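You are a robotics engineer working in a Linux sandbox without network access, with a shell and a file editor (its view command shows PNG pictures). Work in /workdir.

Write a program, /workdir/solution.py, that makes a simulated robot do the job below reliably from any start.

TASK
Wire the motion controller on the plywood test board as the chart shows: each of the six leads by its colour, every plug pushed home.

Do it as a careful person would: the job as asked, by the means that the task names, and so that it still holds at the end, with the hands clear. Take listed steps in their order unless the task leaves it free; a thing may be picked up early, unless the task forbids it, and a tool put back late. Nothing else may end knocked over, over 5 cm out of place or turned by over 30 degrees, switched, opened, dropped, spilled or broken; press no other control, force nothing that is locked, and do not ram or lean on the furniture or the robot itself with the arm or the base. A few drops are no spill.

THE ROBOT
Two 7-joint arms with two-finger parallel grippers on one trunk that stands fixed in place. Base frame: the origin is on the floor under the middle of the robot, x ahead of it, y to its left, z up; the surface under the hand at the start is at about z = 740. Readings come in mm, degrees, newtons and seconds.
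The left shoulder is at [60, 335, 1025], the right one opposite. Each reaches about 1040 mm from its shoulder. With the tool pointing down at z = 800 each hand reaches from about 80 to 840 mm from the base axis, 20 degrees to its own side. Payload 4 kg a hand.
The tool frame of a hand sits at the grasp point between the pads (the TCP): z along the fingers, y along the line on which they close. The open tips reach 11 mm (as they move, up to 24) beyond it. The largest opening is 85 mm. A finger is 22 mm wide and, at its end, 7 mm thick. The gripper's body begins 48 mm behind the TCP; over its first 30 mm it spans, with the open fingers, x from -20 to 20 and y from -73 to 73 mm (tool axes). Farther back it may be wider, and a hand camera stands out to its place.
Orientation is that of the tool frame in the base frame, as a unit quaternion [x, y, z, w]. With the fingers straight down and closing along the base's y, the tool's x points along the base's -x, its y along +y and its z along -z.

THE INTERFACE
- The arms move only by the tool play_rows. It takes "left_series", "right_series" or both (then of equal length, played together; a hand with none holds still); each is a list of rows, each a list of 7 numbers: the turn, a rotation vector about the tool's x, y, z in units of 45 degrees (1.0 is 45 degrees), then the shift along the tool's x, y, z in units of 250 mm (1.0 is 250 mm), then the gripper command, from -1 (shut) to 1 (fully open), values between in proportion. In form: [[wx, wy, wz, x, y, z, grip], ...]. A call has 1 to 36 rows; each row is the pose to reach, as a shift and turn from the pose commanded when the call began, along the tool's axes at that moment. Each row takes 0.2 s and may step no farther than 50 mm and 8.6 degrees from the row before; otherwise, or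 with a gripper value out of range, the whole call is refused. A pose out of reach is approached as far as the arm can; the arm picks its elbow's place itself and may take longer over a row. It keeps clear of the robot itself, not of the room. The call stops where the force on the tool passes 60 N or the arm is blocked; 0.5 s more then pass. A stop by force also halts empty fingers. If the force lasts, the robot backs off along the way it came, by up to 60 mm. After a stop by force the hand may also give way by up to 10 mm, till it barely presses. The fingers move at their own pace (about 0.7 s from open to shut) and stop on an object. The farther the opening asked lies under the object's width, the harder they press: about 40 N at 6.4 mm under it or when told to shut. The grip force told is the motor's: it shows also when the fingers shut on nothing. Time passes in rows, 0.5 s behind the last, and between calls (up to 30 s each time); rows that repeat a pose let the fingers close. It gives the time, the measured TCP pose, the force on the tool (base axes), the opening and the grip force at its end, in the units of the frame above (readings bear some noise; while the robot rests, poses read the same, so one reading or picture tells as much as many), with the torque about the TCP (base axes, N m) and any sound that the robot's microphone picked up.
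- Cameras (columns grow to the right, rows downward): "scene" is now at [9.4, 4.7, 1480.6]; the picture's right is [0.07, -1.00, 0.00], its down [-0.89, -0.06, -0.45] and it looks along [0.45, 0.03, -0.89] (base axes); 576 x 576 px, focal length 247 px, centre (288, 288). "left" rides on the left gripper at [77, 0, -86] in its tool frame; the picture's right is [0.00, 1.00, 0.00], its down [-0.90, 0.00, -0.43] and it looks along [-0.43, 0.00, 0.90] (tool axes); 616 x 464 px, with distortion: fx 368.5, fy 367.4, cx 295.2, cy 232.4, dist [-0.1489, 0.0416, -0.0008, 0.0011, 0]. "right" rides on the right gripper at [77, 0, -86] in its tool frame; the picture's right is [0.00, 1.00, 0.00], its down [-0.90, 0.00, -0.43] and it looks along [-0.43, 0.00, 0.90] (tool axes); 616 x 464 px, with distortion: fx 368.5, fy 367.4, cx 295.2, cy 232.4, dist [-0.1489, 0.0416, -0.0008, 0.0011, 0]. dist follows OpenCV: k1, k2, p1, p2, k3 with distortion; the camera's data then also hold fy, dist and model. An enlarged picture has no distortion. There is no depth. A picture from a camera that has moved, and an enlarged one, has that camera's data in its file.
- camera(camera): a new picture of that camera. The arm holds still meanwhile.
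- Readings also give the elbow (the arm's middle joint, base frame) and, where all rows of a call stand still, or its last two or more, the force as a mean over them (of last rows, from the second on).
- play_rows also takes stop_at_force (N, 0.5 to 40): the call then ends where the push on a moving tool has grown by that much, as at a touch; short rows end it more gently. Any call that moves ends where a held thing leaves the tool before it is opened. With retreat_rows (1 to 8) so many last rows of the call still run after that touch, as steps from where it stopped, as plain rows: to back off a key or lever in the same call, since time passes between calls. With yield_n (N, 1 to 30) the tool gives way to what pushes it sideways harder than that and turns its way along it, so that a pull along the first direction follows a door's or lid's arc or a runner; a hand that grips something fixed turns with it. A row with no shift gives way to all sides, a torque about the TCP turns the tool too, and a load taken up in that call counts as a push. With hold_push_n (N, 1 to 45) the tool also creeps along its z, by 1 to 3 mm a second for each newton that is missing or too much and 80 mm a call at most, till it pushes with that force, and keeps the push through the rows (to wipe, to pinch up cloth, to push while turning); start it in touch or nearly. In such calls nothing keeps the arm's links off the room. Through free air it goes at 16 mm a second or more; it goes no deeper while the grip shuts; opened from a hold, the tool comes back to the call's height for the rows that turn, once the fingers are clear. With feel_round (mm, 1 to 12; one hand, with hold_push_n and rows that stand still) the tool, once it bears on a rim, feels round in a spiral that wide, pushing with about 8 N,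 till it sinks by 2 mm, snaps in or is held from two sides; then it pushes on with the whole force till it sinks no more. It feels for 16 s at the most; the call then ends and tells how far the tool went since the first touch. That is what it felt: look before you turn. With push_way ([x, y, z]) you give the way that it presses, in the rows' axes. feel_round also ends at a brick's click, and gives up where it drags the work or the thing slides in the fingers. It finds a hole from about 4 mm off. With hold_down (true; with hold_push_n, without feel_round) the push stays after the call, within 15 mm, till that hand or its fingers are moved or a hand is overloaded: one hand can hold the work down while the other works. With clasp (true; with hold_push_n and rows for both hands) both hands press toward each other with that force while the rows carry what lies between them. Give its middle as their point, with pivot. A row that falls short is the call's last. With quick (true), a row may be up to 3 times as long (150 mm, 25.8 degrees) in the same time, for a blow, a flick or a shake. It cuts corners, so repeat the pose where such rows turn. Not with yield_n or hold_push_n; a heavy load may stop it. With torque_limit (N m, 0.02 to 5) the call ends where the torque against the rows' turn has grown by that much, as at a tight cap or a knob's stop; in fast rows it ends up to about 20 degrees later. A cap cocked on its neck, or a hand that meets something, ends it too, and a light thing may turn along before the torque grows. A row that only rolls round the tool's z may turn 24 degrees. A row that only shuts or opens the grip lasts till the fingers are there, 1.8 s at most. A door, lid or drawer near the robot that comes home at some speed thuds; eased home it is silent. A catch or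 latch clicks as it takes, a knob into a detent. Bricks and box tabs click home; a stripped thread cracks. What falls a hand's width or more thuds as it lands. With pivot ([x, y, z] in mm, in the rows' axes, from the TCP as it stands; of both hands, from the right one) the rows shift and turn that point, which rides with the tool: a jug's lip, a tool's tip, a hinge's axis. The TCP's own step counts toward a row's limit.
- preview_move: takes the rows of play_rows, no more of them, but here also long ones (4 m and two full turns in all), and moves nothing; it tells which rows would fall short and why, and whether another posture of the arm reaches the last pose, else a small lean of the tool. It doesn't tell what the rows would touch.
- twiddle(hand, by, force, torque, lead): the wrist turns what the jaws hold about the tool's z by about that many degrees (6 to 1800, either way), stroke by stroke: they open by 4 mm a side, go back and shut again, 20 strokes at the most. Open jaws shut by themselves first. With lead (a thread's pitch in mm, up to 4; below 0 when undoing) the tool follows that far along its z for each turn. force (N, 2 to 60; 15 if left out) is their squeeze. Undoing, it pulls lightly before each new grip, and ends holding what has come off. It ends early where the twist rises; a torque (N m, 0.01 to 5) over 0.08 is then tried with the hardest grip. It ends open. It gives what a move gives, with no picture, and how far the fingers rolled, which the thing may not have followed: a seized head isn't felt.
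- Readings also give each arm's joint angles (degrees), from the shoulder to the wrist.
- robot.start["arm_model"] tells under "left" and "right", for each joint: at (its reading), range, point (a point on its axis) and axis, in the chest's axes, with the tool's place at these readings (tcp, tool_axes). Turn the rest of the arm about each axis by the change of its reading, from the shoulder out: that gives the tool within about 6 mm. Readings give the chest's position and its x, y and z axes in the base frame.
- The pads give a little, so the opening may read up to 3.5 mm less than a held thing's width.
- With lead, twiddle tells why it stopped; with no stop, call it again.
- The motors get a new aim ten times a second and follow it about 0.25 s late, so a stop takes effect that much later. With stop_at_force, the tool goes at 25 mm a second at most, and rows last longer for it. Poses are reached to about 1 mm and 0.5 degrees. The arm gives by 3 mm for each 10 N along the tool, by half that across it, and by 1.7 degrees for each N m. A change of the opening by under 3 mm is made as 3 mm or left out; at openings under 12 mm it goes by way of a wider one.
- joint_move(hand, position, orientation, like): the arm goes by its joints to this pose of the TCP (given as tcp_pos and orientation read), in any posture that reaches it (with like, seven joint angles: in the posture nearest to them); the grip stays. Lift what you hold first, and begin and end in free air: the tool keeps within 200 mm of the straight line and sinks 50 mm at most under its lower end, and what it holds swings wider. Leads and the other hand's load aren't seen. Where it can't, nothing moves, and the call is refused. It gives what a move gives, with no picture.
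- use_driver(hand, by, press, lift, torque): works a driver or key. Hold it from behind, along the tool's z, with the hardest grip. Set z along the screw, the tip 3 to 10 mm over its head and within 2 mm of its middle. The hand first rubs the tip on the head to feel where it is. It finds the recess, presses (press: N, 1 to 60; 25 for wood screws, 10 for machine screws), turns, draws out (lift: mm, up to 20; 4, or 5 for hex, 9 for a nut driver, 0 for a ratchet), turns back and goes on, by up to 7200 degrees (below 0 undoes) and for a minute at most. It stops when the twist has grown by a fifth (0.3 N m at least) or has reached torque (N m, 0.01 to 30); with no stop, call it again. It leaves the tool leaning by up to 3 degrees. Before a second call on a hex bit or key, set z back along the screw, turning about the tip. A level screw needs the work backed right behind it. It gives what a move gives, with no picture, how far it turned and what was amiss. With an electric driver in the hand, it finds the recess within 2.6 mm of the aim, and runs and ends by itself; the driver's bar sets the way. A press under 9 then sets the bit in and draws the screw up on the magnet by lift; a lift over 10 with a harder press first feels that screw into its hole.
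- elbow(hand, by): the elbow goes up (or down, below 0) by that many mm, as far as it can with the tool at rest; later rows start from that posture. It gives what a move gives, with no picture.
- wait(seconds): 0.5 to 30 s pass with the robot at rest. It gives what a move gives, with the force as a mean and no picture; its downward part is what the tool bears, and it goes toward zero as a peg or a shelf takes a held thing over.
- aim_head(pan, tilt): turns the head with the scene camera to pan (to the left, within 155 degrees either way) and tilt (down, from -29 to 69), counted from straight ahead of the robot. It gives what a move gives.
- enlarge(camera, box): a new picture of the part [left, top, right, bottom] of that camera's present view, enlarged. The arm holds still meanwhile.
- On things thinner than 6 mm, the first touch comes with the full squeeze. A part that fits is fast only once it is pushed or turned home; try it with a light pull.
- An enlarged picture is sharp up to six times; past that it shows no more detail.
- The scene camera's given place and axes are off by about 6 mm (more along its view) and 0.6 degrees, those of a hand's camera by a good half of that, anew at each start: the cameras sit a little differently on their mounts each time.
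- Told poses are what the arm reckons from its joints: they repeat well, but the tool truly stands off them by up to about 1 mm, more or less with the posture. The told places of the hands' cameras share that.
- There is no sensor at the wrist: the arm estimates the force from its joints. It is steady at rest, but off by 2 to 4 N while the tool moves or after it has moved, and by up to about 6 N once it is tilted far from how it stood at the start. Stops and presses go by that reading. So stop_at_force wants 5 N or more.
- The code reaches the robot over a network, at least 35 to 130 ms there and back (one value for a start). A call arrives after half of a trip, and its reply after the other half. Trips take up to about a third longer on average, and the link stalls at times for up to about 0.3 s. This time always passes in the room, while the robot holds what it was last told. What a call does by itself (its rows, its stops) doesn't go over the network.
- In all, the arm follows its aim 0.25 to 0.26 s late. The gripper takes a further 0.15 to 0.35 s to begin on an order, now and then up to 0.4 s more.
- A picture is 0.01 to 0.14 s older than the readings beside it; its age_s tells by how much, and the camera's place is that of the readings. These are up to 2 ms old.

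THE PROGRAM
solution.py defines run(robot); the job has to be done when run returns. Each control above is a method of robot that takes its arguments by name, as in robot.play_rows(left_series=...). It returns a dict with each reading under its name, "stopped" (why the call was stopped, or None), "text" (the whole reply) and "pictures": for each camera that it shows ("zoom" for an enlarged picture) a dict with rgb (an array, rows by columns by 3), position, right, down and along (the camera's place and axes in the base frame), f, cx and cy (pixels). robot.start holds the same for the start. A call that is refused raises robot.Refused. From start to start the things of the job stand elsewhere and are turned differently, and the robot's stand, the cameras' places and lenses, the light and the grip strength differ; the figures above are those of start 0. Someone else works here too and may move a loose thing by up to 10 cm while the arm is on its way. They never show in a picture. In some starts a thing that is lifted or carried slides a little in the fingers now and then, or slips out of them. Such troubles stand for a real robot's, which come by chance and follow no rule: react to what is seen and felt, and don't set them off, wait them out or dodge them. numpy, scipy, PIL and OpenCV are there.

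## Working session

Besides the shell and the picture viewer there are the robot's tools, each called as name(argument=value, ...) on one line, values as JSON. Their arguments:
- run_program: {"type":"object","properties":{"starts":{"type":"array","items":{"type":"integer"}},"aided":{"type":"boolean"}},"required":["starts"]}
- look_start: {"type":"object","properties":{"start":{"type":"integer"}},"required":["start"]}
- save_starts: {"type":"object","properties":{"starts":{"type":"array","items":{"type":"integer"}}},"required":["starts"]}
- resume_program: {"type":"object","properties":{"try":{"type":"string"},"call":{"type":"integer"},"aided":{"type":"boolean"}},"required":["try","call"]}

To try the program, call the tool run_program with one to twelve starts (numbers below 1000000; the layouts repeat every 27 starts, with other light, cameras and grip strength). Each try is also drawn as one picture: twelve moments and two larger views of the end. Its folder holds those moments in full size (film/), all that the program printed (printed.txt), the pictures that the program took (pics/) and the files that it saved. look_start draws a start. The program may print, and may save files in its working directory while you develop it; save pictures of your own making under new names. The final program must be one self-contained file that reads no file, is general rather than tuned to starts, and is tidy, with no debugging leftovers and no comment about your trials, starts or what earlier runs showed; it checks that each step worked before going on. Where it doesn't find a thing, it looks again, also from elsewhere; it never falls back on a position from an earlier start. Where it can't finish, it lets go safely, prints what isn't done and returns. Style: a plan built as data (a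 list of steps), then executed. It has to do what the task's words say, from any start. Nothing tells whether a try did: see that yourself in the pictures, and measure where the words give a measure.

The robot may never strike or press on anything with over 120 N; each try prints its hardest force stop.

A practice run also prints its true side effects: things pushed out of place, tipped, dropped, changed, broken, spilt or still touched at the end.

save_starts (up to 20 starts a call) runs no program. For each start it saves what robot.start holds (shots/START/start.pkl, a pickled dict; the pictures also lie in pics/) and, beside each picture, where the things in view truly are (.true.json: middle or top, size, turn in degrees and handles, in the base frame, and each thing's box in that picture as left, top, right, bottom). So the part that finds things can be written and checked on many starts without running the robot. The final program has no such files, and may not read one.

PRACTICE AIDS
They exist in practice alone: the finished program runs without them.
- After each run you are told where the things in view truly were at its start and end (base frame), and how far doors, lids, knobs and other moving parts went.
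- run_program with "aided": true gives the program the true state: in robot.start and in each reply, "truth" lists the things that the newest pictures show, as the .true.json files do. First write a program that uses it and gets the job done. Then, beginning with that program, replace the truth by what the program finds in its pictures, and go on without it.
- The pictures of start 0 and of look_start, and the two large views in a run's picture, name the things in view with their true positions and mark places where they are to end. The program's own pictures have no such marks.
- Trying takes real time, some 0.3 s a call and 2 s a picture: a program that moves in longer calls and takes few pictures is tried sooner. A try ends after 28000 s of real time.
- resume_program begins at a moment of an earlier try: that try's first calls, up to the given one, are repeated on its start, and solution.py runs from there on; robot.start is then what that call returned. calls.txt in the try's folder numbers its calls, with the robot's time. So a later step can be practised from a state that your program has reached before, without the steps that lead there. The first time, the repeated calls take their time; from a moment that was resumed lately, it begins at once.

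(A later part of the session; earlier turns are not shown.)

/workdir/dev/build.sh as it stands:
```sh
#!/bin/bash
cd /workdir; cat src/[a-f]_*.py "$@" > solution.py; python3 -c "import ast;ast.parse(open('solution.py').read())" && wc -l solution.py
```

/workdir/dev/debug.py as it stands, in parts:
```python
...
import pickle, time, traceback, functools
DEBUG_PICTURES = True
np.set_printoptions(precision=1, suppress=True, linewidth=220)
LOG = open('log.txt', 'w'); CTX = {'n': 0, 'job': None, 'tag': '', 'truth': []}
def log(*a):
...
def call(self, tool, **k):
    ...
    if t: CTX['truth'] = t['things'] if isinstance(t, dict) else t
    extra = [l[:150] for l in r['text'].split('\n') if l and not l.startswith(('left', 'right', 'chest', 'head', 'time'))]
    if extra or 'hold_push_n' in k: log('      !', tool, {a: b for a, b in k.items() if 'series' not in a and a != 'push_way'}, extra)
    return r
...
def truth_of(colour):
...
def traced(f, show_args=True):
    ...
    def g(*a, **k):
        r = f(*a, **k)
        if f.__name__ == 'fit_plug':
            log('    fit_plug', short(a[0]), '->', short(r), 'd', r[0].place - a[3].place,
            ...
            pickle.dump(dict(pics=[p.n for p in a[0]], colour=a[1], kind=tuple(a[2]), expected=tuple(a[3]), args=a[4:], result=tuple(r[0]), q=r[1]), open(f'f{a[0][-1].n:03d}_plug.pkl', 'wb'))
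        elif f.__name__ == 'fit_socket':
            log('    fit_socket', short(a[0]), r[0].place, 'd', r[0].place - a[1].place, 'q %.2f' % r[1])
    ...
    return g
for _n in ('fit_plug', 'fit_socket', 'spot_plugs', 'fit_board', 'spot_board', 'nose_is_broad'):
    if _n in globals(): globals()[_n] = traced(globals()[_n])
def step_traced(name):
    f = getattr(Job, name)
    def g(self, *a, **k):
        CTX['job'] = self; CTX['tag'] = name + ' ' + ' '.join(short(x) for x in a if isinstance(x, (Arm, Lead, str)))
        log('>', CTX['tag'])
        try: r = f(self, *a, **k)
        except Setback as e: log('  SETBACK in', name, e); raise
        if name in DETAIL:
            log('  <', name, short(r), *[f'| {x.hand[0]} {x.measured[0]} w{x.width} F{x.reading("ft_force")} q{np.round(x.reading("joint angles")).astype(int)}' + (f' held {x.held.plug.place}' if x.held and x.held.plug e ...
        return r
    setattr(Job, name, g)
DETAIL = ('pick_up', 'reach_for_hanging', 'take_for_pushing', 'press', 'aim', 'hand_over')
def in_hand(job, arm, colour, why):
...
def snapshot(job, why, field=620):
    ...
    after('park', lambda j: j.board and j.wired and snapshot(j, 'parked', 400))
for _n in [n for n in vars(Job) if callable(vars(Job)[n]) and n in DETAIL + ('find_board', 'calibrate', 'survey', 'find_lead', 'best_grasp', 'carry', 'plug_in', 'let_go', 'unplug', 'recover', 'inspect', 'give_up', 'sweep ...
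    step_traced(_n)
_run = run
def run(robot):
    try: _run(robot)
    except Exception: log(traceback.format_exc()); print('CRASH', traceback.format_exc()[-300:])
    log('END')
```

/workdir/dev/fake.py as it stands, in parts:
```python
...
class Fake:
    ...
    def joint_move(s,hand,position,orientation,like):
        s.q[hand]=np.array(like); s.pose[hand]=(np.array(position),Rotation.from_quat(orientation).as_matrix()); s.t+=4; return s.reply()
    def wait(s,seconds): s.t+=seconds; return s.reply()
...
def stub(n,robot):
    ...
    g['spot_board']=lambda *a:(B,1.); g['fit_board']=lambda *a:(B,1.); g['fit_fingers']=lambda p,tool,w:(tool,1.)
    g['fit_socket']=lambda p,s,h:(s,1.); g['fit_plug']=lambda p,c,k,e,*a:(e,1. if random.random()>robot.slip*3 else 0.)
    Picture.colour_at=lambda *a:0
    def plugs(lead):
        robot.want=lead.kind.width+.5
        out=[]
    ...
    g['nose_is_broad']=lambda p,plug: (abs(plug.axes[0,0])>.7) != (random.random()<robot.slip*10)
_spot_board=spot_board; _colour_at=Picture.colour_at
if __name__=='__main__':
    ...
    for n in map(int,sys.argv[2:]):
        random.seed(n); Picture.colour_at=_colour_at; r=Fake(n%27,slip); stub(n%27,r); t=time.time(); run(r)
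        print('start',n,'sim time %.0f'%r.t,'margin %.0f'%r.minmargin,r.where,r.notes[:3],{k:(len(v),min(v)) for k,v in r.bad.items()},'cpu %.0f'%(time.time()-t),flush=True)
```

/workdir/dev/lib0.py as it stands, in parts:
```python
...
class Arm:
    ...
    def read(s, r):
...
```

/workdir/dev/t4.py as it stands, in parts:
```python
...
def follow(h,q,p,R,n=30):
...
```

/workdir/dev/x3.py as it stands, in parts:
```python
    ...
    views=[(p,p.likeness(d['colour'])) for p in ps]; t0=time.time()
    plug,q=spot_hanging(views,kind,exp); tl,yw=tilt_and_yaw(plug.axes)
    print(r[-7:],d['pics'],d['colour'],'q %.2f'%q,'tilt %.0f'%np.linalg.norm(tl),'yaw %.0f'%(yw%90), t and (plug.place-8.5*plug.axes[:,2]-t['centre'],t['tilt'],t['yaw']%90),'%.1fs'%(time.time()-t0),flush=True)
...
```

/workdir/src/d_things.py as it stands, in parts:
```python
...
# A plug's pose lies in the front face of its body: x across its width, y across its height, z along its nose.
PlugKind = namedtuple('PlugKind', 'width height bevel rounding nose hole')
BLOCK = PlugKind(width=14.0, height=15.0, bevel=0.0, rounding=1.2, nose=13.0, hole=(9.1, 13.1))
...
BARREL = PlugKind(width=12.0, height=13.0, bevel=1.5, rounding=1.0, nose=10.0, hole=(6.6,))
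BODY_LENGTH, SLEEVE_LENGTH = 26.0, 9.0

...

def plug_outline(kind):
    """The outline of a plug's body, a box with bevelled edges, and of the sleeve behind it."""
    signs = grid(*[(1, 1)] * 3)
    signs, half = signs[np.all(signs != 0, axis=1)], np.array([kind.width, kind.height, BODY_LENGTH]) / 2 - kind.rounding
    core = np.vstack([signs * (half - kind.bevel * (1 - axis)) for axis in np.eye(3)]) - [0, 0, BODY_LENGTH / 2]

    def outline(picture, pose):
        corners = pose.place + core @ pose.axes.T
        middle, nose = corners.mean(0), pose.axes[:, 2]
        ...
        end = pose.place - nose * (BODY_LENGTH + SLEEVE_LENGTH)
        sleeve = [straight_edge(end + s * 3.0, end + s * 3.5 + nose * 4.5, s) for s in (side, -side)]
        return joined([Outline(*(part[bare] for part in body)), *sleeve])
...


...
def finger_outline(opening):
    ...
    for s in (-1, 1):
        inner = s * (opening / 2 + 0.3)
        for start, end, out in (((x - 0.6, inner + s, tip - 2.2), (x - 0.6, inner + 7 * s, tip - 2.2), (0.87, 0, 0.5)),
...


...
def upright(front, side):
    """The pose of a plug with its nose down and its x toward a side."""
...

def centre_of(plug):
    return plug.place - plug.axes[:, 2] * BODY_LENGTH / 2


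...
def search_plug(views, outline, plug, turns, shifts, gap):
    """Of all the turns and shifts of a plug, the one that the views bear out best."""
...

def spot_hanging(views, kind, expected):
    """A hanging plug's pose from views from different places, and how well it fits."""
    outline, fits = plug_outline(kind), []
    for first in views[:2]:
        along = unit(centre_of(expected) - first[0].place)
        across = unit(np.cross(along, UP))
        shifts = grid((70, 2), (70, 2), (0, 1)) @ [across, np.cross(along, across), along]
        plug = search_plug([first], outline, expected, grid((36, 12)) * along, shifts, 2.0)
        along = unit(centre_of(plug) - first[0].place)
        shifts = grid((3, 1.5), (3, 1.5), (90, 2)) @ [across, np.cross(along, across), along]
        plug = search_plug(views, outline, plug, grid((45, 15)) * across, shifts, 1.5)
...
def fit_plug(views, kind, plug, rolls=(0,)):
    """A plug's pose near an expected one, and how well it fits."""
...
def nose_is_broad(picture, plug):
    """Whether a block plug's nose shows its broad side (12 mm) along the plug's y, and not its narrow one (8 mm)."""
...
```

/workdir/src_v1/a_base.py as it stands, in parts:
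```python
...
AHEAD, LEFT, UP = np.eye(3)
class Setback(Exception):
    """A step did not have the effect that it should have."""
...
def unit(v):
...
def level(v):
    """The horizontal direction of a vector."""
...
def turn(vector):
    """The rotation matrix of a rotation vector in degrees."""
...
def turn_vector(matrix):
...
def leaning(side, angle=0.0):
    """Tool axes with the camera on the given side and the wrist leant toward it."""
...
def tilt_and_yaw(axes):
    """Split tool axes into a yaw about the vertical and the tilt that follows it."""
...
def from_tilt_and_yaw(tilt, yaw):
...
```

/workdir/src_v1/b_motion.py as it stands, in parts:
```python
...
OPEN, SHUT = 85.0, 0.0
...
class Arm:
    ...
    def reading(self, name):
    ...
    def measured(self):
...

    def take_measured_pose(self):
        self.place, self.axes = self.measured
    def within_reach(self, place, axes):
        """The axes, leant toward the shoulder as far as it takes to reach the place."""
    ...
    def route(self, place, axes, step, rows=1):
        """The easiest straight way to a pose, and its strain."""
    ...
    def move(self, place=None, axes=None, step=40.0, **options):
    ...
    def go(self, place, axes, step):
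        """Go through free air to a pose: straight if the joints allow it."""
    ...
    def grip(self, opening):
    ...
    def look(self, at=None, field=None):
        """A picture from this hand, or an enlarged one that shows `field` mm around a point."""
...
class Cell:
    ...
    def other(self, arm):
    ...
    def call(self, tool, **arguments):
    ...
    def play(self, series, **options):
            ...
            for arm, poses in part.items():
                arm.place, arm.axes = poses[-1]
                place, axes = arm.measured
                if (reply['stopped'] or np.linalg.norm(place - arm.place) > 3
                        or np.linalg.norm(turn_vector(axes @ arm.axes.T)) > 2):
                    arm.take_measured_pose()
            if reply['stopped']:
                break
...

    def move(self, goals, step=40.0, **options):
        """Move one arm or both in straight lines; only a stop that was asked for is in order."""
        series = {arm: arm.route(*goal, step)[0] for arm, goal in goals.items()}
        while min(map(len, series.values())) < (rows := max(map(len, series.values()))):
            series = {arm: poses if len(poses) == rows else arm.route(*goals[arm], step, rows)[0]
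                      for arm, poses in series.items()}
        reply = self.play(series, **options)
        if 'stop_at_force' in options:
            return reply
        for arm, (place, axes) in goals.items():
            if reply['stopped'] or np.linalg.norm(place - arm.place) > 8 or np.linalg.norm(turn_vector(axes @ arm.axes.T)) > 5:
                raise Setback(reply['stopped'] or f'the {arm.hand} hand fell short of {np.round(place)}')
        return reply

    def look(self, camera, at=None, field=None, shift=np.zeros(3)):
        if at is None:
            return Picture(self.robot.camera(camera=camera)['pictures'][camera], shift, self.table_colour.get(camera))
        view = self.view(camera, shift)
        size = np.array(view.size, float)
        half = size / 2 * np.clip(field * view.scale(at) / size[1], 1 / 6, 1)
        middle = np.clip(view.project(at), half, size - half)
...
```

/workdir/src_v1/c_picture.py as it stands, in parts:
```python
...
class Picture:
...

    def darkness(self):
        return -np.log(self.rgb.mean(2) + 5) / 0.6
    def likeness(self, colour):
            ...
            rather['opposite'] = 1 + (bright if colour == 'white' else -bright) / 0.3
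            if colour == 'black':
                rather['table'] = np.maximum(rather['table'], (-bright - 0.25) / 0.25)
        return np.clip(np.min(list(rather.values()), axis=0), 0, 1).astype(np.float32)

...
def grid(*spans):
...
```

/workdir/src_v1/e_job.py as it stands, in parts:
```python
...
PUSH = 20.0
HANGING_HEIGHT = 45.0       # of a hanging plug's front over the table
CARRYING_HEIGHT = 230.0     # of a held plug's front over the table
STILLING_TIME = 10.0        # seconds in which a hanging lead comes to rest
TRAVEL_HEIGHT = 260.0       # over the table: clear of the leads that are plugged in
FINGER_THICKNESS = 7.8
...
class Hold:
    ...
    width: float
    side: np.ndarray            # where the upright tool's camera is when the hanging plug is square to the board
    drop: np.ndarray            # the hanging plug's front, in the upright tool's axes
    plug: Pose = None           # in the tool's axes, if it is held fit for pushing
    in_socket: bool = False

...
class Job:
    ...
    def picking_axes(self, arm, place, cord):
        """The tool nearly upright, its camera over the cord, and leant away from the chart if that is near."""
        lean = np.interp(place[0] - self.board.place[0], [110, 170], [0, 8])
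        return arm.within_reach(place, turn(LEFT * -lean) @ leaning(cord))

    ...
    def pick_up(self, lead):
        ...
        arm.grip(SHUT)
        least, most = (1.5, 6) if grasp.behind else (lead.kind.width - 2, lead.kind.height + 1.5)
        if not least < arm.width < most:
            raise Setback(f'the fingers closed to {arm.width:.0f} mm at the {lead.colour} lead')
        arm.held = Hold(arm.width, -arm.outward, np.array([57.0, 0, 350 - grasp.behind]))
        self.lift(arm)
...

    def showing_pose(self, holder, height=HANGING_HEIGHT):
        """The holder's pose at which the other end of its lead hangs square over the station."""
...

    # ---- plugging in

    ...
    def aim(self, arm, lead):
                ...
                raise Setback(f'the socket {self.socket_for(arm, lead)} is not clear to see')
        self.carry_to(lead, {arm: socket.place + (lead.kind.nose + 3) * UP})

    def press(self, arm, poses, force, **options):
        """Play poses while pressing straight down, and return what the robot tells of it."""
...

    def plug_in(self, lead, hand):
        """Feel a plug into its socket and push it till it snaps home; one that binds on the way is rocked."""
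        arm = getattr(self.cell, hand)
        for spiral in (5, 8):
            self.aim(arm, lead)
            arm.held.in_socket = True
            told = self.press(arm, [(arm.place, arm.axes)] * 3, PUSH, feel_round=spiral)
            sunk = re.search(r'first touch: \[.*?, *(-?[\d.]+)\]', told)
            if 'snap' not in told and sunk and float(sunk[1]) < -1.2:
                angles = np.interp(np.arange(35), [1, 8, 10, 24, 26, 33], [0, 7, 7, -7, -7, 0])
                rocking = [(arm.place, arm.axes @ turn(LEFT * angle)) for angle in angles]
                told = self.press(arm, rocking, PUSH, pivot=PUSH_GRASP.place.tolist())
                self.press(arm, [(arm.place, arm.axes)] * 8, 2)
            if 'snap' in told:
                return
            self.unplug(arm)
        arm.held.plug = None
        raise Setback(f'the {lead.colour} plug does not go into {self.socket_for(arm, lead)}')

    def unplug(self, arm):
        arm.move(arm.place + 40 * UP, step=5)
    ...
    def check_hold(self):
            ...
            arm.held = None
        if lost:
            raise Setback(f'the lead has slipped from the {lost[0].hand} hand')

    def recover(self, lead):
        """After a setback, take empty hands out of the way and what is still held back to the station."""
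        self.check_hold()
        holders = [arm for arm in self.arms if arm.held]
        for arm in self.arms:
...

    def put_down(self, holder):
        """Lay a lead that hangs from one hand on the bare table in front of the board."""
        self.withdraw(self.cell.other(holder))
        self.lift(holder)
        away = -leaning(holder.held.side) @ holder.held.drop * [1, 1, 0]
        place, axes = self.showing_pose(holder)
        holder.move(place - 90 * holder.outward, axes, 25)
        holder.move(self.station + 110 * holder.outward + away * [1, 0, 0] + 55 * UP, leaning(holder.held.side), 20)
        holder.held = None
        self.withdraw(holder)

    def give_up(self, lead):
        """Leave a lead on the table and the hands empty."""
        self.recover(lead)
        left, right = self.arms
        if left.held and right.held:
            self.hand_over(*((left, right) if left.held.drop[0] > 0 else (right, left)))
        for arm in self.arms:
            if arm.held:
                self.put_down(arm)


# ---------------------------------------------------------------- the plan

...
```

```bash
cd /workdir; python3 - <<'E'
s=open('src/d_things.py').read()
a=s.index("PlugKind = namedtuple"); b=s.index("BODY_LENGTH, SLEEVE_LENGTH")
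s=s[:a]+'''# Its body is a box with rounded bevels: on the long edges, and how far in and how far back at the ends.
PlugKind = namedtuple('PlugKind', 'width height length bevels rounding nose hole')
BLOCK = PlugKind(width=14.0, height=15.0, length=26.5, bevels=(0.75, 1.7, 0.8), rounding=0.6, nose=13.0, hole=(9.1, 13.1))
JACK = PlugKind(width=12.0, height=13.0, length=25.3, bevels=(2.0, 1.0, 2.15), rounding=1.3, nose=14.0, hole=(4.5,))
BARREL = JACK._replace(nose=10.0, hole=(6.6,))
'''+s[b:]
a=s.index('def plug_outline(kind):'); b=s.index('    def outline(picture, pose):\n        corners')
s=s[:a]+'''def plug_outline(kind):
    """The outline of a plug's body and of the sleeve behind it."""
    (edge, inset, back), signs = kind.bevels, grid(*[(1, 1)] * 3)
    signs, half = signs[np.all(signs != 0, axis=1)], np.array([kind.width, kind.height, kind.length]) / 2 - kind.rounding
    cuts = [edge, 0, back], [0, edge, back], [edge + 0.6 * inset, inset, 0], [inset, edge + 0.6 * inset, 0]
    core = np.vstack([signs * (half - cut) for cut in cuts]) - [0, 0, BODY_LENGTH / 2]

'''+s[b:]
s=s.replace("end + s * 3.0, end + s * 3.5 + nose","end + s * 2.75, end + s * 3.3 + nose")
open('src/d_things.py','w').write(s)

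s=open('src/c_picture.py').read()
s=s.replace('''    def darkness(self):''','''    def differs_from(self, other):
        """Whether something has moved between two pictures of the same view."""
        change = cv2.GaussianBlur(self.rgb - other.rgb * (self.rgb.mean() / other.rgb.mean()), (0, 0), 1.5)
        return np.count_nonzero(np.abs(change).max(2) > 12) > 150

    def darkness(self):''')
s=s.replace('''            if colour == 'black':
                rather['table'] = np.maximum(rather['table'], (-bright - 0.25) / 0.25)
''','''            rather['table'] = (rather['table'] + 0.2 if colour == 'white'        # its flanks mirror the table
                               else np.maximum(rather['table'], (-bright - 0.25) / 0.25))
''')
open('src/c_picture.py','w').write(s)

s=open('src/b_motion.py').read()
a=s.index('    def move(self, goals, step=40.0'); b=s.index('    def look(self, camera, at=None')
s=s[:a]+'''    def move(self, goals, step=40.0, **options):
        """Move one arm or both in straight lines; only a stop that was asked for is in order."""
        for _ in range(2):
            series = {arm: arm.route(*goal, step)[0] for arm, goal in goals.items()}
            while min(map(len, series.values())) < (rows := max(map(len, series.values()))):
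                series = {arm: poses if len(poses) == rows else arm.route(*goals[arm], step, rows)[0]
                          for arm, poses in series.items()}
            reply = self.play(series, **options)
            if 'stop_at_force' in options:
                return reply
            if reply['stopped']:
                raise Setback(reply['stopped'])
            short = [arm for arm, goal in goals.items() if not arm.is_at(*goal, 3, 2)]
            if not short:
                return reply
        if not all(arm.is_at(*goals[arm], 8, 5) for arm in short):
            raise Setback(f'the {short[0].hand} hand fell short of {np.round(goals[short[0]][0])}')
        return reply

'''+s[b:]
s=s.replace('''                arm.place, arm.axes = poses[-1]
                place, axes = arm.measured
                if (reply['stopped'] or np.linalg.norm(place - arm.place) > 3
                        or np.linalg.norm(turn_vector(axes @ arm.axes.T)) > 2):
                    arm.take_measured_pose()
''','''                arm.place, arm.axes = poses[-1]
                if reply['stopped'] or not arm.is_at(*poses[-1], 3, 2):
                    arm.take_measured_pose()
''')
s=s.replace('''    def take_measured_pose(self):''','''    def is_at(self, place, axes, distance, angle):
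        """Whether the tool is within so many mm and degrees of a pose."""
        own = Pose(*self.measured)
        return np.linalg.norm(own.place - place) <= distance and np.linalg.norm(turn_vector(own.axes @ axes.T)) <= angle

    def take_measured_pose(self):''')
open('src/b_motion.py','w').write(s)

s=open('src/e_job.py').read()
s=s.replace("HANGING_HEIGHT = 45.0 ","HANGING_HEIGHT = 50.0 ")
s=s.replace("STILLING_TIME = 10.0        # seconds in which a hanging lead comes to rest\n","RELEASE_LEAN = 45.0         # of the tool that lets a plug go: it bends back the kink that its grasp has made\n")
s=s.replace('''    side: np.ndarray            # where the upright tool's camera is when the hanging plug is square to the board
    drop: np.ndarray            # the hanging plug's front, in the upright tool's axes
    plug: Pose = None           # in the tool's axes, if it is held fit for pushing
''','''    side: np.ndarray            # on which the hand keeps its camera, away from the cord
    drop: np.ndarray            # the hanging plug's front, in the upright tool's axes
    plug: Pose = None           # in the tool's axes, if it is held fit for pushing
    yaw: float = 0.0            # by which the hand turns the hanging plug for the other hand
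''')
s=s.replace('''"""The tool nearly upright, its camera over the cord, and''','''"""The tool nearly upright, its camera over the nose, and''')
s=s.replace("turn(LEFT * -lean) @ leaning(cord))","turn(LEFT * -lean) @ leaning(-cord))")
s=s.replace("(lead.kind.width - 2, lead.kind.height + 1.5)","(lead.kind.width - 2, 1.42 * lead.kind.height)")
s=s.replace("Hold(arm.width, -arm.outward, np.array([57.0, 0, 350 - grasp.behind]))","Hold(arm.width, arm.outward, np.array([-57.0, 0, 352 - grasp.behind]))")
a=s.index("    def showing_pose("); b=s.index("    # ---- plugging in")
s=s[:a]+'''    def showing_pose(self, holder, front=None):
        """The holder's pose at which the other plug of its lead hangs at a place, or else over the station."""
        axes = turn(UP * holder.held.yaw) @ leaning(holder.held.side)
        place = (self.station + HANGING_HEIGHT * UP if front is None else front) - axes @ holder.held.drop
        return place, holder.within_reach(place, axes)

    def taking_pose(self, plug, back=0.0, aside=0.0):
        """The tool's pose that has a plug in the grasp for pushing, or so far short of it and toward the robot."""
        axes = plug.axes @ PUSH_GRASP.axes.T
        inward = -np.sign(self.station @ level(axes[:, 1])) * axes[:, 1]
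        return plug.place - axes @ PUSH_GRASP.place - back * axes[:, 2] + aside * inward, axes

    def take_other_end(self, lead):
        """Let a hand that does not yet hold a plug fit for pushing take the hanging one."""
        holder = max(self.arms, key=lambda arm: (bool(arm.held and arm.held.plug), bool(arm.held)))
        taker = self.cell.other(holder)
        if taker.held and taker.held.plug:
            return
        if taker.held:
            self.hand_over(taker, holder)
        self.reach_for_hanging(holder, taker, lead)
        self.take_for_pushing(taker, lead)

    def take_for_pushing(self, arm, lead):
        arm.grip(SHUT)
        across = self.kind_for(arm, lead).height
        if not across - 2.2 < arm.width < (across + 0.5 if lead.kind is BLOCK else 19):
            raise Setback(f'the fingers closed to {arm.width:.0f} mm on the {lead.colour} plug')
        arm.held = Hold(arm.width, arm.side, np.array([-57.0, 0, 312]), PUSH_GRASP)

    def hand_over(self, giver, holder):
        """Swing the lead end over end, so nearly straight that it catches on nothing, and let the giver's plug go."""
        chord = unit(holder.place - giver.place)
        if giver.held.yaw and chord[2] < -0.7:
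            giver.held.yaw = 0
            giver.move(*self.showing_pose(giver, holder.plug.place), step=20)
        holder.held.yaw, side, length = 0, giver.held.side, giver.held.drop[2]
        middle, hinge = self.station + 240 * UP, np.cross(level(holder.held.side - side), UP)
        for angle in (-45, 0, 45):
            half = turn(hinge * angle) @ np.cross(UP, hinge) * (length - 35) / 2
            if unit(half)[2] > chord[2] - 0.2:
                self.cell.move({holder: (middle + half, leaning(holder.held.side)),
                                giver: (middle - half, leaning(side, max(0, angle / 2)))})
                self.check_hold()
        place, axes = self.showing_pose(holder)
        below = np.r_[self.station[:2], place[2] - length + 70] + 30 * side
        self.cell.move({holder: (place, axes), giver: (below, leaning(side, RELEASE_LEAN))})
        self.check_hold()
        giver.held = None
        giver.grip(50)
        giver.move(giver.place - 200 * giver.axes[:, 2], step=25)

    def look_when_still(self, arm, at, field):
        """An enlarged picture, taken once nothing in it moves any more."""
        for _ in range(10):
            self.cell.call('wait', seconds=5)
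            before = arm.look(at, field)
            self.cell.call('wait', seconds=0.5)
            picture = arm.look(at, field)
            if not picture.differs_from(before):
                break
        self.check_hold()
        return picture

    def sight_hanging(self, taker, lead, square):
        """The pose of the plug that hangs near a place, and the views that show it; the pose is None if none does."""
        place, axes = self.taking_pose(square, 110)
        taker.opening = OPEN
        if not taker.is_at(place, axes, 160, 60):
            self.travel(taker, self.over_table(place + 230 * taker.outward, 300), axes)
        for back, field in ((110, 180), (160, 320)):
            taker.move(*self.taking_pose(square, back))
            pictures = [self.look_when_still(taker, centre_of(square), field)]
            taker.move(*self.taking_pose(square, back, 80))
            pictures.append(taker.look(centre_of(square), field))
            views = [(picture, picture.likeness(lead.colour)) for picture in pictures]
            plug, support = spot_hanging(views, self.kind_for(taker, lead), square, 0.4 * field)
            if support > 0.55:
                return plug, views
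        return None, views

    def reach_for_hanging(self, holder, taker, lead):
        """Set the taker's open fingers round the hanging plug, once that hangs still, square and within reach."""
        kind, square = self.kind_for(taker, lead), upright(self.station + HANGING_HEIGHT * UP, taker.side)
        turns = np.arange(0, 360, 180 if lead.kind is BLOCK else 45)

        def misfit(tilt):
            """By how much a plug is tilted farther than the taker can follow."""
            return np.linalg.norm(np.maximum(0, np.abs(tilt @ square.axes - [0, -10, 0]) - [28, 20, 0]))

        for _ in range(5):
            holder.go(*self.showing_pose(holder), 20)
            plug, views = self.sight_hanging(taker, lead, square)
            if plug is None:
                break
            off = plug.place - square.place
            holder.held.drop = holder.held.drop + off @ turn(UP * holder.held.yaw) @ leaning(holder.held.side)
            tilt, roll = hang_of(plug, square)
            if (abs(roll) < 25 or lead.kind is not BLOCK) and not misfit(tilt) and np.abs(off - [0, 0, 10]).max() < 30:
                plug = Pose(plug.place, from_tilt_and_yaw(tilt, tilt_and_yaw(square.axes)[1] + roll))
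                for aside in (55, 0):
                    taker.move(*self.taking_pose(squared(plug, square), 50, aside), step=25)
                    picture = taker.look(centre_of(plug), 70)
                    views.append((picture, picture.likeness(lead.colour)))
                plug, support = fit_plug(views, kind, plug)
                if lead.kind is BLOCK and support > 0.55 and nose_is_broad(picture, plug) != (kind.height > kind.width):
                    roll += 90
                elif support > 0.55 and self.close_in(taker, lead, plug, square):
                    return
                taker.move(*self.taking_pose(squared(plug, square), 110), step=25)
            holder.held.yaw += min(turns - roll, key=lambda yaw: misfit(1.2 * turn(UP * yaw) @ tilt)
                                   - np.cos(np.radians(holder.held.yaw + yaw)))
        self.put_down(holder)
        raise Setback(f'the {lead.colour} plug does not hang free and square')

    def close_in(self, taker, lead, plug, square):
        """Set the open fingers round a plug; tells whether it is then seen between them."""
        taker.move(*self.taking_pose(squared(plug, square)), step=15)
        picture = taker.look(centre_of(plug), 70)
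        seen = search_plug([(picture, picture.likeness(lead.colour))], plug_outline(self.kind_for(taker, lead)), plug,
                           [np.zeros(3)], grid((20, 0.5), (20, 0.5)) @ picture.axes[:, :2].T, 1.0)
        return np.linalg.norm(seen.place - plug.place) < 2.5

'''+s[b:]
s=s.replace('''        if lost:
            raise Setback(f'the lead has slipped from the {lost[0].hand} hand')
''','''        if lost:
            raise Setback(f'the lead has slipped from the {lost[0].hand} hand')
        for arm in self.arms:
            if arm.held and arm.held.plug and arm.width < 10:
                arm.held.plug, arm.held.width = None, arm.width
                raise Setback(f'the plug has slid in the {arm.hand} hand')
''')
a=s.index("    def plug_in("); b=s.index("    def unplug(")
s=s[:a]+'''    def plug_in(self, lead, hand):
        """Feel a plug into its socket and push it till it snaps home; one that binds on the way is rocked."""
        arm = getattr(self.cell, hand)
        for spiral, rock in ((5, 7), (8, 12)):
            socket = self.aim(arm, lead)
            arm.held.in_socket = True
            told = self.press(arm, [(arm.place, arm.axes)] * 3, PUSH, feel_round=spiral)
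            off = arm.plug.place - socket.place
            if 'snap' not in told and off[2] < lead.kind.nose - 1 and np.linalg.norm(off[:2]) < spiral + 2:
                angles = np.interp(np.arange(35), [1, 8, 10, 24, 26, 33], [0, rock, rock, -rock, -rock, 0])
                rocking = [(arm.place, arm.axes @ turn(LEFT * angle)) for angle in angles]
                told = self.press(arm, rocking, PUSH, pivot=PUSH_GRASP.place.tolist())
                self.press(arm, [(arm.place, arm.axes)] * 8, 2)
            if 'snap' in told:
                return
            self.unplug(arm)
        arm.held.plug = None
        raise Setback(f'the {lead.colour} plug does not go into {self.socket_for(arm, lead)}')

'''+s[b:]
s=s.replace('''        self.carry_to(lead, {arm: socket.place + (lead.kind.nose + 3) * UP})
''','''        self.carry_to(lead, {arm: socket.place + (lead.kind.nose + 3) * UP})
        return socket
''')
a=s.index("    def put_down("); b=s.index("# ---------------------------------------------------------------- the plan")
s=s[:a]+'''    def put_down(self, holder):
        """Lay a lead that hangs from one hand stretched out on the bare table in front of the board."""
        self.withdraw(self.cell.other(holder))
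        self.lift(holder)
        line = self.station - 60 * AHEAD
        holder.go(*self.showing_pose(holder, line - 100 * holder.outward + HANGING_HEIGHT * UP), 25)
        holder.move(line + 250 * holder.outward + 55 * UP, leaning(holder.held.side), 20)
        holder.held = None
        self.withdraw(holder)

    def give_up(self, lead):
        """Leave a lead on the table and the hands empty."""
        self.recover(lead)
        if all(arm.held for arm in self.arms):
            self.hand_over(*sorted(self.arms, key=lambda arm: arm.held.plug is not None))
        for arm in self.arms:
            if arm.held:
                self.put_down(arm)


'''+s[b:]
open('src/e_job.py','w').write(s)

s=open('src/d_things.py').read()
s=s.replace('''def spot_hanging(views, kind, expected):
    """A hanging plug's pose from views from different places, and how well it fits."""''','''def spot_hanging(views, kind, expected, reach):
    """The pose of a plug that hangs within reach of an expected one, from two views, and how well it fits."""''')
s=s.replace("for first in views[:2]:","for first in views:").replace("grid((70, 2), (70, 2), (0, 1))","grid((reach, 2), (reach, 2), (0, 1))").replace("(3, 1.5), (90, 2))","(3, 1.5), (reach + 20, 2))")
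s=s.replace('''def centre_of(plug):''','''def hang_of(plug, square):
    """A hanging plug's tilt, and its roll (within 45 degrees) against one that hangs square."""
    tilt, yaw = tilt_and_yaw(plug.axes)
    return tilt, (yaw - tilt_and_yaw(square.axes)[1] + 45) % 90 - 45


def squared(plug, square):
    """A hanging plug's pose with no more roll than a hand can follow."""
    tilt, roll = hang_of(plug, square)
    return Pose(plug.place, turn(tilt) @ turn(UP * np.clip(roll, -25, 25)) @ square.axes)


def centre_of(plug):''')
open('src/d_things.py','w').write(s)
E
cat > dev/x6.py <<'E'
exec(open('/workdir/dev/common.py').read())
for side in (LEFT,-AHEAD):
    sq=upright(np.zeros(3),side)
    for ang in (-15,25):
        # rear of the plug tilted toward the taker's side by ang
        tilt=np.cross(UP,side)*ang; ax=turn(tilt)@sq.axes@PUSH_GRASP.axes.T
        print(side,ang,'tilt in square axes',tilt@sq.axes,'taker lean',np.degrees(np.arccos(-ax[2,2])))
E
python3 dev/x6.py; sed -i 's/spot_hanging(views,kind,exp)/spot_hanging(views,kind,exp,70)/' dev/x3.py; python3 dev/x3.py 1 | cut -c1-110
```

```text
[0. 1. 0.] -15 tilt in square axes [ 0. 15.  0.] taker lean 19.999999999999993
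[0. 1. 0.] 25 tilt in square axes [  0. -25.   0.] taker lean 59.999999999999986
[-1. -0. -0.] -15 tilt in square axes [ 0. 15.  0.] taker lean 19.999999999999993
[-1. -0. -0.] 25 tilt in square axes [  0. -25.   0.] taker lean 59.999999999999986
start12 [8, 9] white q 0.92 tilt 3 yaw 8 (array([-1.18,  0.5 , -1.2 ]), 3, 8.0) 1.2s
start19 [8, 9] white q 0.92 tilt 1 yaw 7 (array([ 1.56,  2.11, -1.74]), 3, 9.0) 1.3s
start19 [13, 14] white q 0.85 tilt 11 yaw 83 (array([-3.27,  0.34, -0.95]), 12, 9.0) 1.3s
start19 [37, 38] yellow q 0.87 tilt 15 yaw 24 (array([ 1.05,  2.19, -1.15]), 16, 27.0) 1.3s
start22 [8, 9] white q 0.88 tilt 3 yaw 9 (array([0.39, 6.13, 2.55]), 3, 4.0) 1.3s
start22 [14, 15] white q 0.81 tilt 10 yaw 18 (array([-1.26,  0.3 , -0.19]), 10, 31.0) 1.3s
start22 [18, 19] white q 0.88 tilt 10 yaw 16 (array([-2.58,  0.05, -0.23]), 10, 32.0) 1.4s
start22 [45, 46] green q 0.67 tilt 10 yaw 16 (array([-2.34, -0.37, -0.19]), 4, 7.0) 1.6s
start22 [51, 52] green q 1.00 tilt 7 yaw 2 (array([-0.69,  2.82, -0.35]), 8, 1.0) 1.6s
start22 [66, 67] red q 0.90 tilt 5 yaw 83 (array([ 0.28,  2.22, -1.35]), 3, 89.0) 1.6s
start22 [68, 69] red q 1.00 tilt 3 yaw 88 (array([ 0.57,  1.82, -0.73]), 3, 87.0) 1.6s
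_start3 [8, 9] white q 0.93 tilt 3 yaw 5 (array([ 0.58,  1.99, -1.2 ]), 3, 8.0) 1.4s
_start3 [13, 14] white q 0.97 tilt 9 yaw 5 (array([-3.45, -0.79, -0.32]), 10, 9.0) 1.4s
_start3 [30, 31] yellow q 0.90 tilt 3 yaw 3 (array([-3.49, -0.45, -0.05]), 3, 2.0) 1.4s
_start3 [35, 36] yellow q 0.80 tilt 9 yaw 11 (array([ 0.03,  2.83, -0.54]), 9, 4.0) 1.3s
_start3 [44, 45] black q 0.66 tilt 3 yaw 87 None 1.4s
_start3 [82, 83] green q 0.82 tilt 3 yaw 85 (array([-5.14,  0.45, -0.49]), 4, 85.0) 1.6s
_start3 [88, 89] green q 0.95 tilt 13 yaw 88 (array([ 0.63,  1.88, -1.92]), 14, 89.0) 1.6s
_start3 [130, 131] red q 0.98 tilt 3 yaw 1 (array([ 0.54,  1.44, -1.98]), 3, 1.0) 1.6s
_start3 [136, 137] red q 0.98 tilt 14 yaw 89 (array([-4.37, -0.17, -0.92]), 14, 89.0) 1.6s
_start3 [152, 153] blue q 0.95 tilt 3 yaw 0 (array([-0.18,  0.83, -2.26]), 3, 1.0) 1.7s
_start3 [157, 158] blue q 0.98 tilt 13 yaw 9 (array([-3.38, -0.68, -1.27]), 13, 10.0) 1.6s
_start5 [22, 23] white q 0.88 tilt 11 yaw 81 (array([-1.57, -0.69, -1.95]), 11, 79.0) 1.2s
_start5 [45, 46] yellow q 0.87 tilt 3 yaw 0 (array([-1.05, -0.78, -2.52]), 3, 79.0) 1.2s
_start5 [51, 52] yellow q 0.94 tilt 13 yaw 14 (array([-1.39,  1.51, -0.69]), 13, 18.0) 1.2s
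_start5 [74, 75] yellow q 0.78 tilt 33 yaw 81 (array([-0.66, -0.83, -1.56]), 32, 2.0) 1.1s
_start5 [84, 85] yellow q 0.76 tilt 32 yaw 89 (array([-1.35, -0.29, -1.71]), 33, 2.0) 1.0s
_start5 [91, 92] black q 0.67 tilt 3 yaw 0 None 1.1s
_start5 [138, 139] green q 0.89 tilt 3 yaw 89 (array([-1.81, -1.2 , -2.85]), 3, 89.0) 1.6s
_start5 [144, 145] green q 0.94 tilt 15 yaw 3 (array([-0.92,  1.8 , -1.99]), 13, 1.0) 1.6s
_start5 [215, 216] blue q 0.99 tilt 3 yaw 8 (array([-0.57,  1.77, -1.29]), 4, 8.0) 1.6s
_start5 [221, 222] blue q 0.85 tilt 13 yaw 8 (array([-3.4 , -0.83, -2.22]), 12, 7.0) 1.7s
_start9 [8, 9] white q 0.94 tilt 2 yaw 6 (array([ 0.47,  3.13, -1.21]), 3, 9.0) 1.3s
_start9 [38, 39] yellow q 0.79 tilt 3 yaw 4 (array([-1.21,  1.46,  0.1 ]), 3, 11.0) 1.4s
_start9 [43, 44] yellow q 0.97 tilt 10 yaw 46 (array([-0.62,  3.93, -0.76]), 10, 52.0) 1.3s
_start9 [46, 47] yellow q 0.94 tilt 10 yaw 53 (array([ 0.2 ,  3.96, -1.19]), 11, 52.0) 1.4s
```

```bash
cd /workdir; sed -i 's|inner = s \* (opening / 2 + 0.3)|inner = s * opening / 2|' src/d_things.py; python3 - <<'E'
s=open('dev/fake.py').read()
s=s.replace("g['fit_plug']=lambda p,c,k,e,*a:(e,1. if random.random()>robot.slip*3 else 0.)",
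"""g['fit_plug']=lambda v,k,e,*a:(e,1. if random.random()>robot.slip*3 else 0.); g['search_plug']=lambda v,o,e,*a:e
    def sh(v,k,e,*a):
        t=np.r_[np.random.normal(0,WILD,2),np.random.normal(0,2*WILD)]
        return Pose(e.place+np.random.normal(0,WILD,3),turn(t*[1,1,0])@turn(t*UP)@e.axes),1. if random.random()>robot.slip*3 else 0.
    g['spot_hanging']=sh; pic.likeness=lambda c:0; pic.differs_from=lambda o:False""")
s=s.replace("_spot_board=spot_board;","WILD=float(os.environ.get('WILD',0)); _spot_board=spot_board;")
s=s.replace("random.seed(n);","random.seed(n); np.random.seed(n);")
s=s.replace("s.q[hand]=np.array(like);","w=[f.function for f in __import__('inspect').stack()[1:9] if 'e_job' in f.filename]; w[0]!='park' and s.notes.append(f'swing {hand} {w[:2]}'); s.q[hand]=np.array(like);")
s=s.replace("robot.want=lead.kind.width+.5","robot.want=lead.kind.width+.2").replace("r.notes[:3]","r.notes[:6]")
open('dev/fake.py','w').write(s)
E
(python3 dev/fake.py 0 0 3 5 9 12 > out/f1.txt 2>&1 &  WILD=8 python3 dev/fake.py 0 1 3 12 19 22 > out/f2.txt 2>&1; wait); cut -c1-700 out/f1.txt out/f2.txt
```

```text
start 0 sim time 670 margin 8 ('left', 6, array([ 572.,  318., 1167.])) [] {} cpu 4
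start 3 sim time 650 margin -31 ('right', 7, array([334.,  50., 910.])) [] {('right', 7, 'sight_hanging'): (18, -31), ('right', 7, 'reach_for_hanging'): (12, -28), ('right', 7, 'close_in'): (8, -11), ('right', 7, 'take_for_pushing'): (4, -5), ('right', 7, 'carry_to'): (85, -22), ('right', 7, 'rise'): (3, -24), ('right', 7, 'press'): (3, -15), ('right', 7, 'let_go'): (9, -22)} cpu 5
start 5 sim time 673 margin 5 ('right', 6, array([ 593., -197., 1167.])) [] {} cpu 4
start 9 sim time 661 margin 4 ('left', 6, array([ 594.,  404., 1167.])) [] {} cpu 4
start 12 sim time 671 margin 7 ('right', 6, array([ 456.,   69., 1142.])) [] {} cpu 5
start 1 sim time 716 margin 5 ('left', 4, array([368.,  54., 849.])) [] {} cpu 5
start 3 sim time 732 margin -31 ('right', 7, array([334.,  50., 910.])) [] {('right', 7, 'sight_hanging'): (30, -31), ('right', 7, 'reach_for_hanging'): (12, -27), ('right', 7, 'close_in'): (2, -2), ('right', 7, 'carry_to'): (54, -22), ('right', 7, 'press'): (3, -15), ('right', 7, 'let_go'): (9, -22), ('right', 7, 'rise'): (2, -24)} cpu 6
start 12 sim time 688 margin 7 ('right', 6, array([ 456.,   69., 1142.])) [] {} cpu 5
start 19 sim time 706 margin -32 ('right', 7, array([332.,  50., 910.])) [] {('right', 7, 'sight_hanging'): (31, -32), ('right', 7, 'reach_for_hanging'): (16, -30), ('right', 7, 'close_in'): (11, -19), ('right', 4, 'reach_for_hanging'): (3, -2), ('right', 4, 'close_in'): (1, 0), ('right', 4, 'take_for_pushing'): (2, 0), ('right', 4, 'hand_over'): (3, 0), ('right', 7, 'take_for_pushing'): (4, -19), ('right', 7, 'carry_to'): (63, -22), ('right', 7, 'press'): (3, -15), ('right', 7, 'let_go'): (9, -22), ('right', 7, 'rise'): (2, -24)} cpu 6
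start 22 sim time 703 margin -4 ('left', 4, array([378., 138., 838.])) [] {('left', 4, 'reach_for_hanging'): (3, -4)} cpu 5
```

```bash
cd /workdir; python3 - <<'E'
s=open('dev/debug.py').read()
s=s.replace("DEBUG_PICTURES = True","DEBUG_PICTURES = True\nMAX_SETBACKS = 3")
s=s.replace("('left', 'right', 'chest', 'head', 'time'))]","('left', 'right', 'chest', 'head', 'time', 'stops so far'))]")
s=s.replace("    if extra or 'hold_push_n' in k:","    if tool == 'joint_move' and 'find_lead' not in CTX['tag'] and 'find_board' not in CTX['tag']: log('      ! joint_move', k['hand'], np.array(k['position']))\n    if extra or 'hold_push_n' in k:")
a=s.index("        if f.__name__ == 'fit_plug':"); b=s.index("        elif f.__name__ == 'fit_socket':")
s=s[:a]+'''        if f.__name__ in ('fit_plug', 'spot_hanging'):
            if f.__name__ == 'fit_plug' and len(a) > 3: return r
            ns = [v[0].n for v in a[0]]; tilt, yaw = tilt_and_yaw(r[0].axes)
            log('   ', f.__name__, ns, 'q %.2f' % r[1], 'd', r[0].place - a[2].place, 'tilt', tilt[:2], '%.0f' % np.linalg.norm(tilt), 'yaw %.0f' % yaw,
                *[f'ERR {r[0].place - 10.7 * r[0].axes[:, 2] - c} yaw {y} tilt {t}' for c, y, t in truth_of(CTX['colour']) if c[2] < 900])
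            pickle.dump(dict(pics=ns, colour=CTX['colour'], kind=tuple(a[1]), expected=tuple(a[2]), args=a[3:], result=tuple(r[0]), q=r[1]), open(f'f{ns[-1]:03d}_plug.pkl', 'wb'))
'''+s[b:]
s=s.replace("for _n in ('fit_plug',","for _n in ('fit_plug', 'spot_hanging',")
s=s.replace("        log('>', CTX['tag'])\n","        CTX['colour'] = ([x.colour for x in a if isinstance(x, Lead)] or [CTX.get('colour')])[0]\n        log('>', CTX['tag'])\n")
s=s.replace("except Setback as e: log('  SETBACK in', name, e); raise","except Setback as e:\n            if not hasattr(e, 'told'): e.told = 1; log('  SETBACK in', name, e, state(self))\n            raise")
a=s.index("            log('  <', name, short(r)"); b=s.index("        return r\n    setattr(Job, name, g)\nDETAIL")
s=s[:a]+"            log('  <', name, short(r), state(self))\n"+s[b:]
s=s.replace("def step_traced(name):","""def state(job):
    return ' '.join(f'| {x.hand[0]} {np.round(x.measured[0]).astype(int)} w{x.width} F{np.round(x.reading("ft_force")).astype(int)} q{np.round(x.reading("joint angles")).astype(int)}'.replace('  ', ' ').replace('  ', ' ').replace('[ ', '[') for x in job.arms)
def step_traced(name):""")
s=s.replace("DETAIL = ('pick_up', 'reach_for_hanging', 'take_for_pushing', 'press', 'aim', 'hand_over')","DETAIL = ('pick_up', 'take_for_pushing', 'hand_over', 'plug_in')")
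s=s.replace("'sweep', ","'reach_for_hanging', 'aim', ").replace("8.5 *","10.7 *")
s=s.replace("_run = run\n","""_differs = Picture.differs_from
def differs(self, other):
    change = cv2.GaussianBlur(self.rgb - other.rgb * (self.rgb.mean() / other.rgb.mean()), (0, 0), 1.5)
    log('    moved px', np.count_nonzero(np.abs(change).max(2) > 12), f'pic{self.n}'); return _differs(self, other)
Picture.differs_from = differs
class Abort(Exception): pass
_recover = Job.recover
def recover(self, lead):
    CTX['setbacks'] = CTX.get('setbacks', 0) + 1
    if DEBUG_PICTURES: snapshot(self, 'setback', 800)
    if CTX['setbacks'] > MAX_SETBACKS: raise Abort()
    return _recover(self, lead)
Job.recover = recover
_run = run
""")
s=s.replace("    try: _run(robot)\n","    if 'experiment' in globals(): experiment(robot)\n    try: _run(robot)\n    except Abort: print('ABORTED'); log('ABORTED')\n")
open('dev/debug.py','w').write(s)
E
cat > dev/exp1.py <<'E'
def experiment(robot):
    global PLAN, RELEASE_LEAN
    h = int(abs(robot.start['left_tcp_pos'][0] * 10 + robot.start['right_tcp_pos'][1] * 70))
    keep = [('white', 'black', 'red'), ('yellow', 'green', 'blue')][h % 2]
    RELEASE_LEAN = (35, 48, 62)[h // 2 % 3]
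    PLAN = [s for s in PLAN if s.lead is None or s.lead.colour in keep]
    log('EXPERIMENT', keep, RELEASE_LEAN)
E
dev/build.sh dev/debug.py dev/exp1.py
```

```text
1365 solution.py
```

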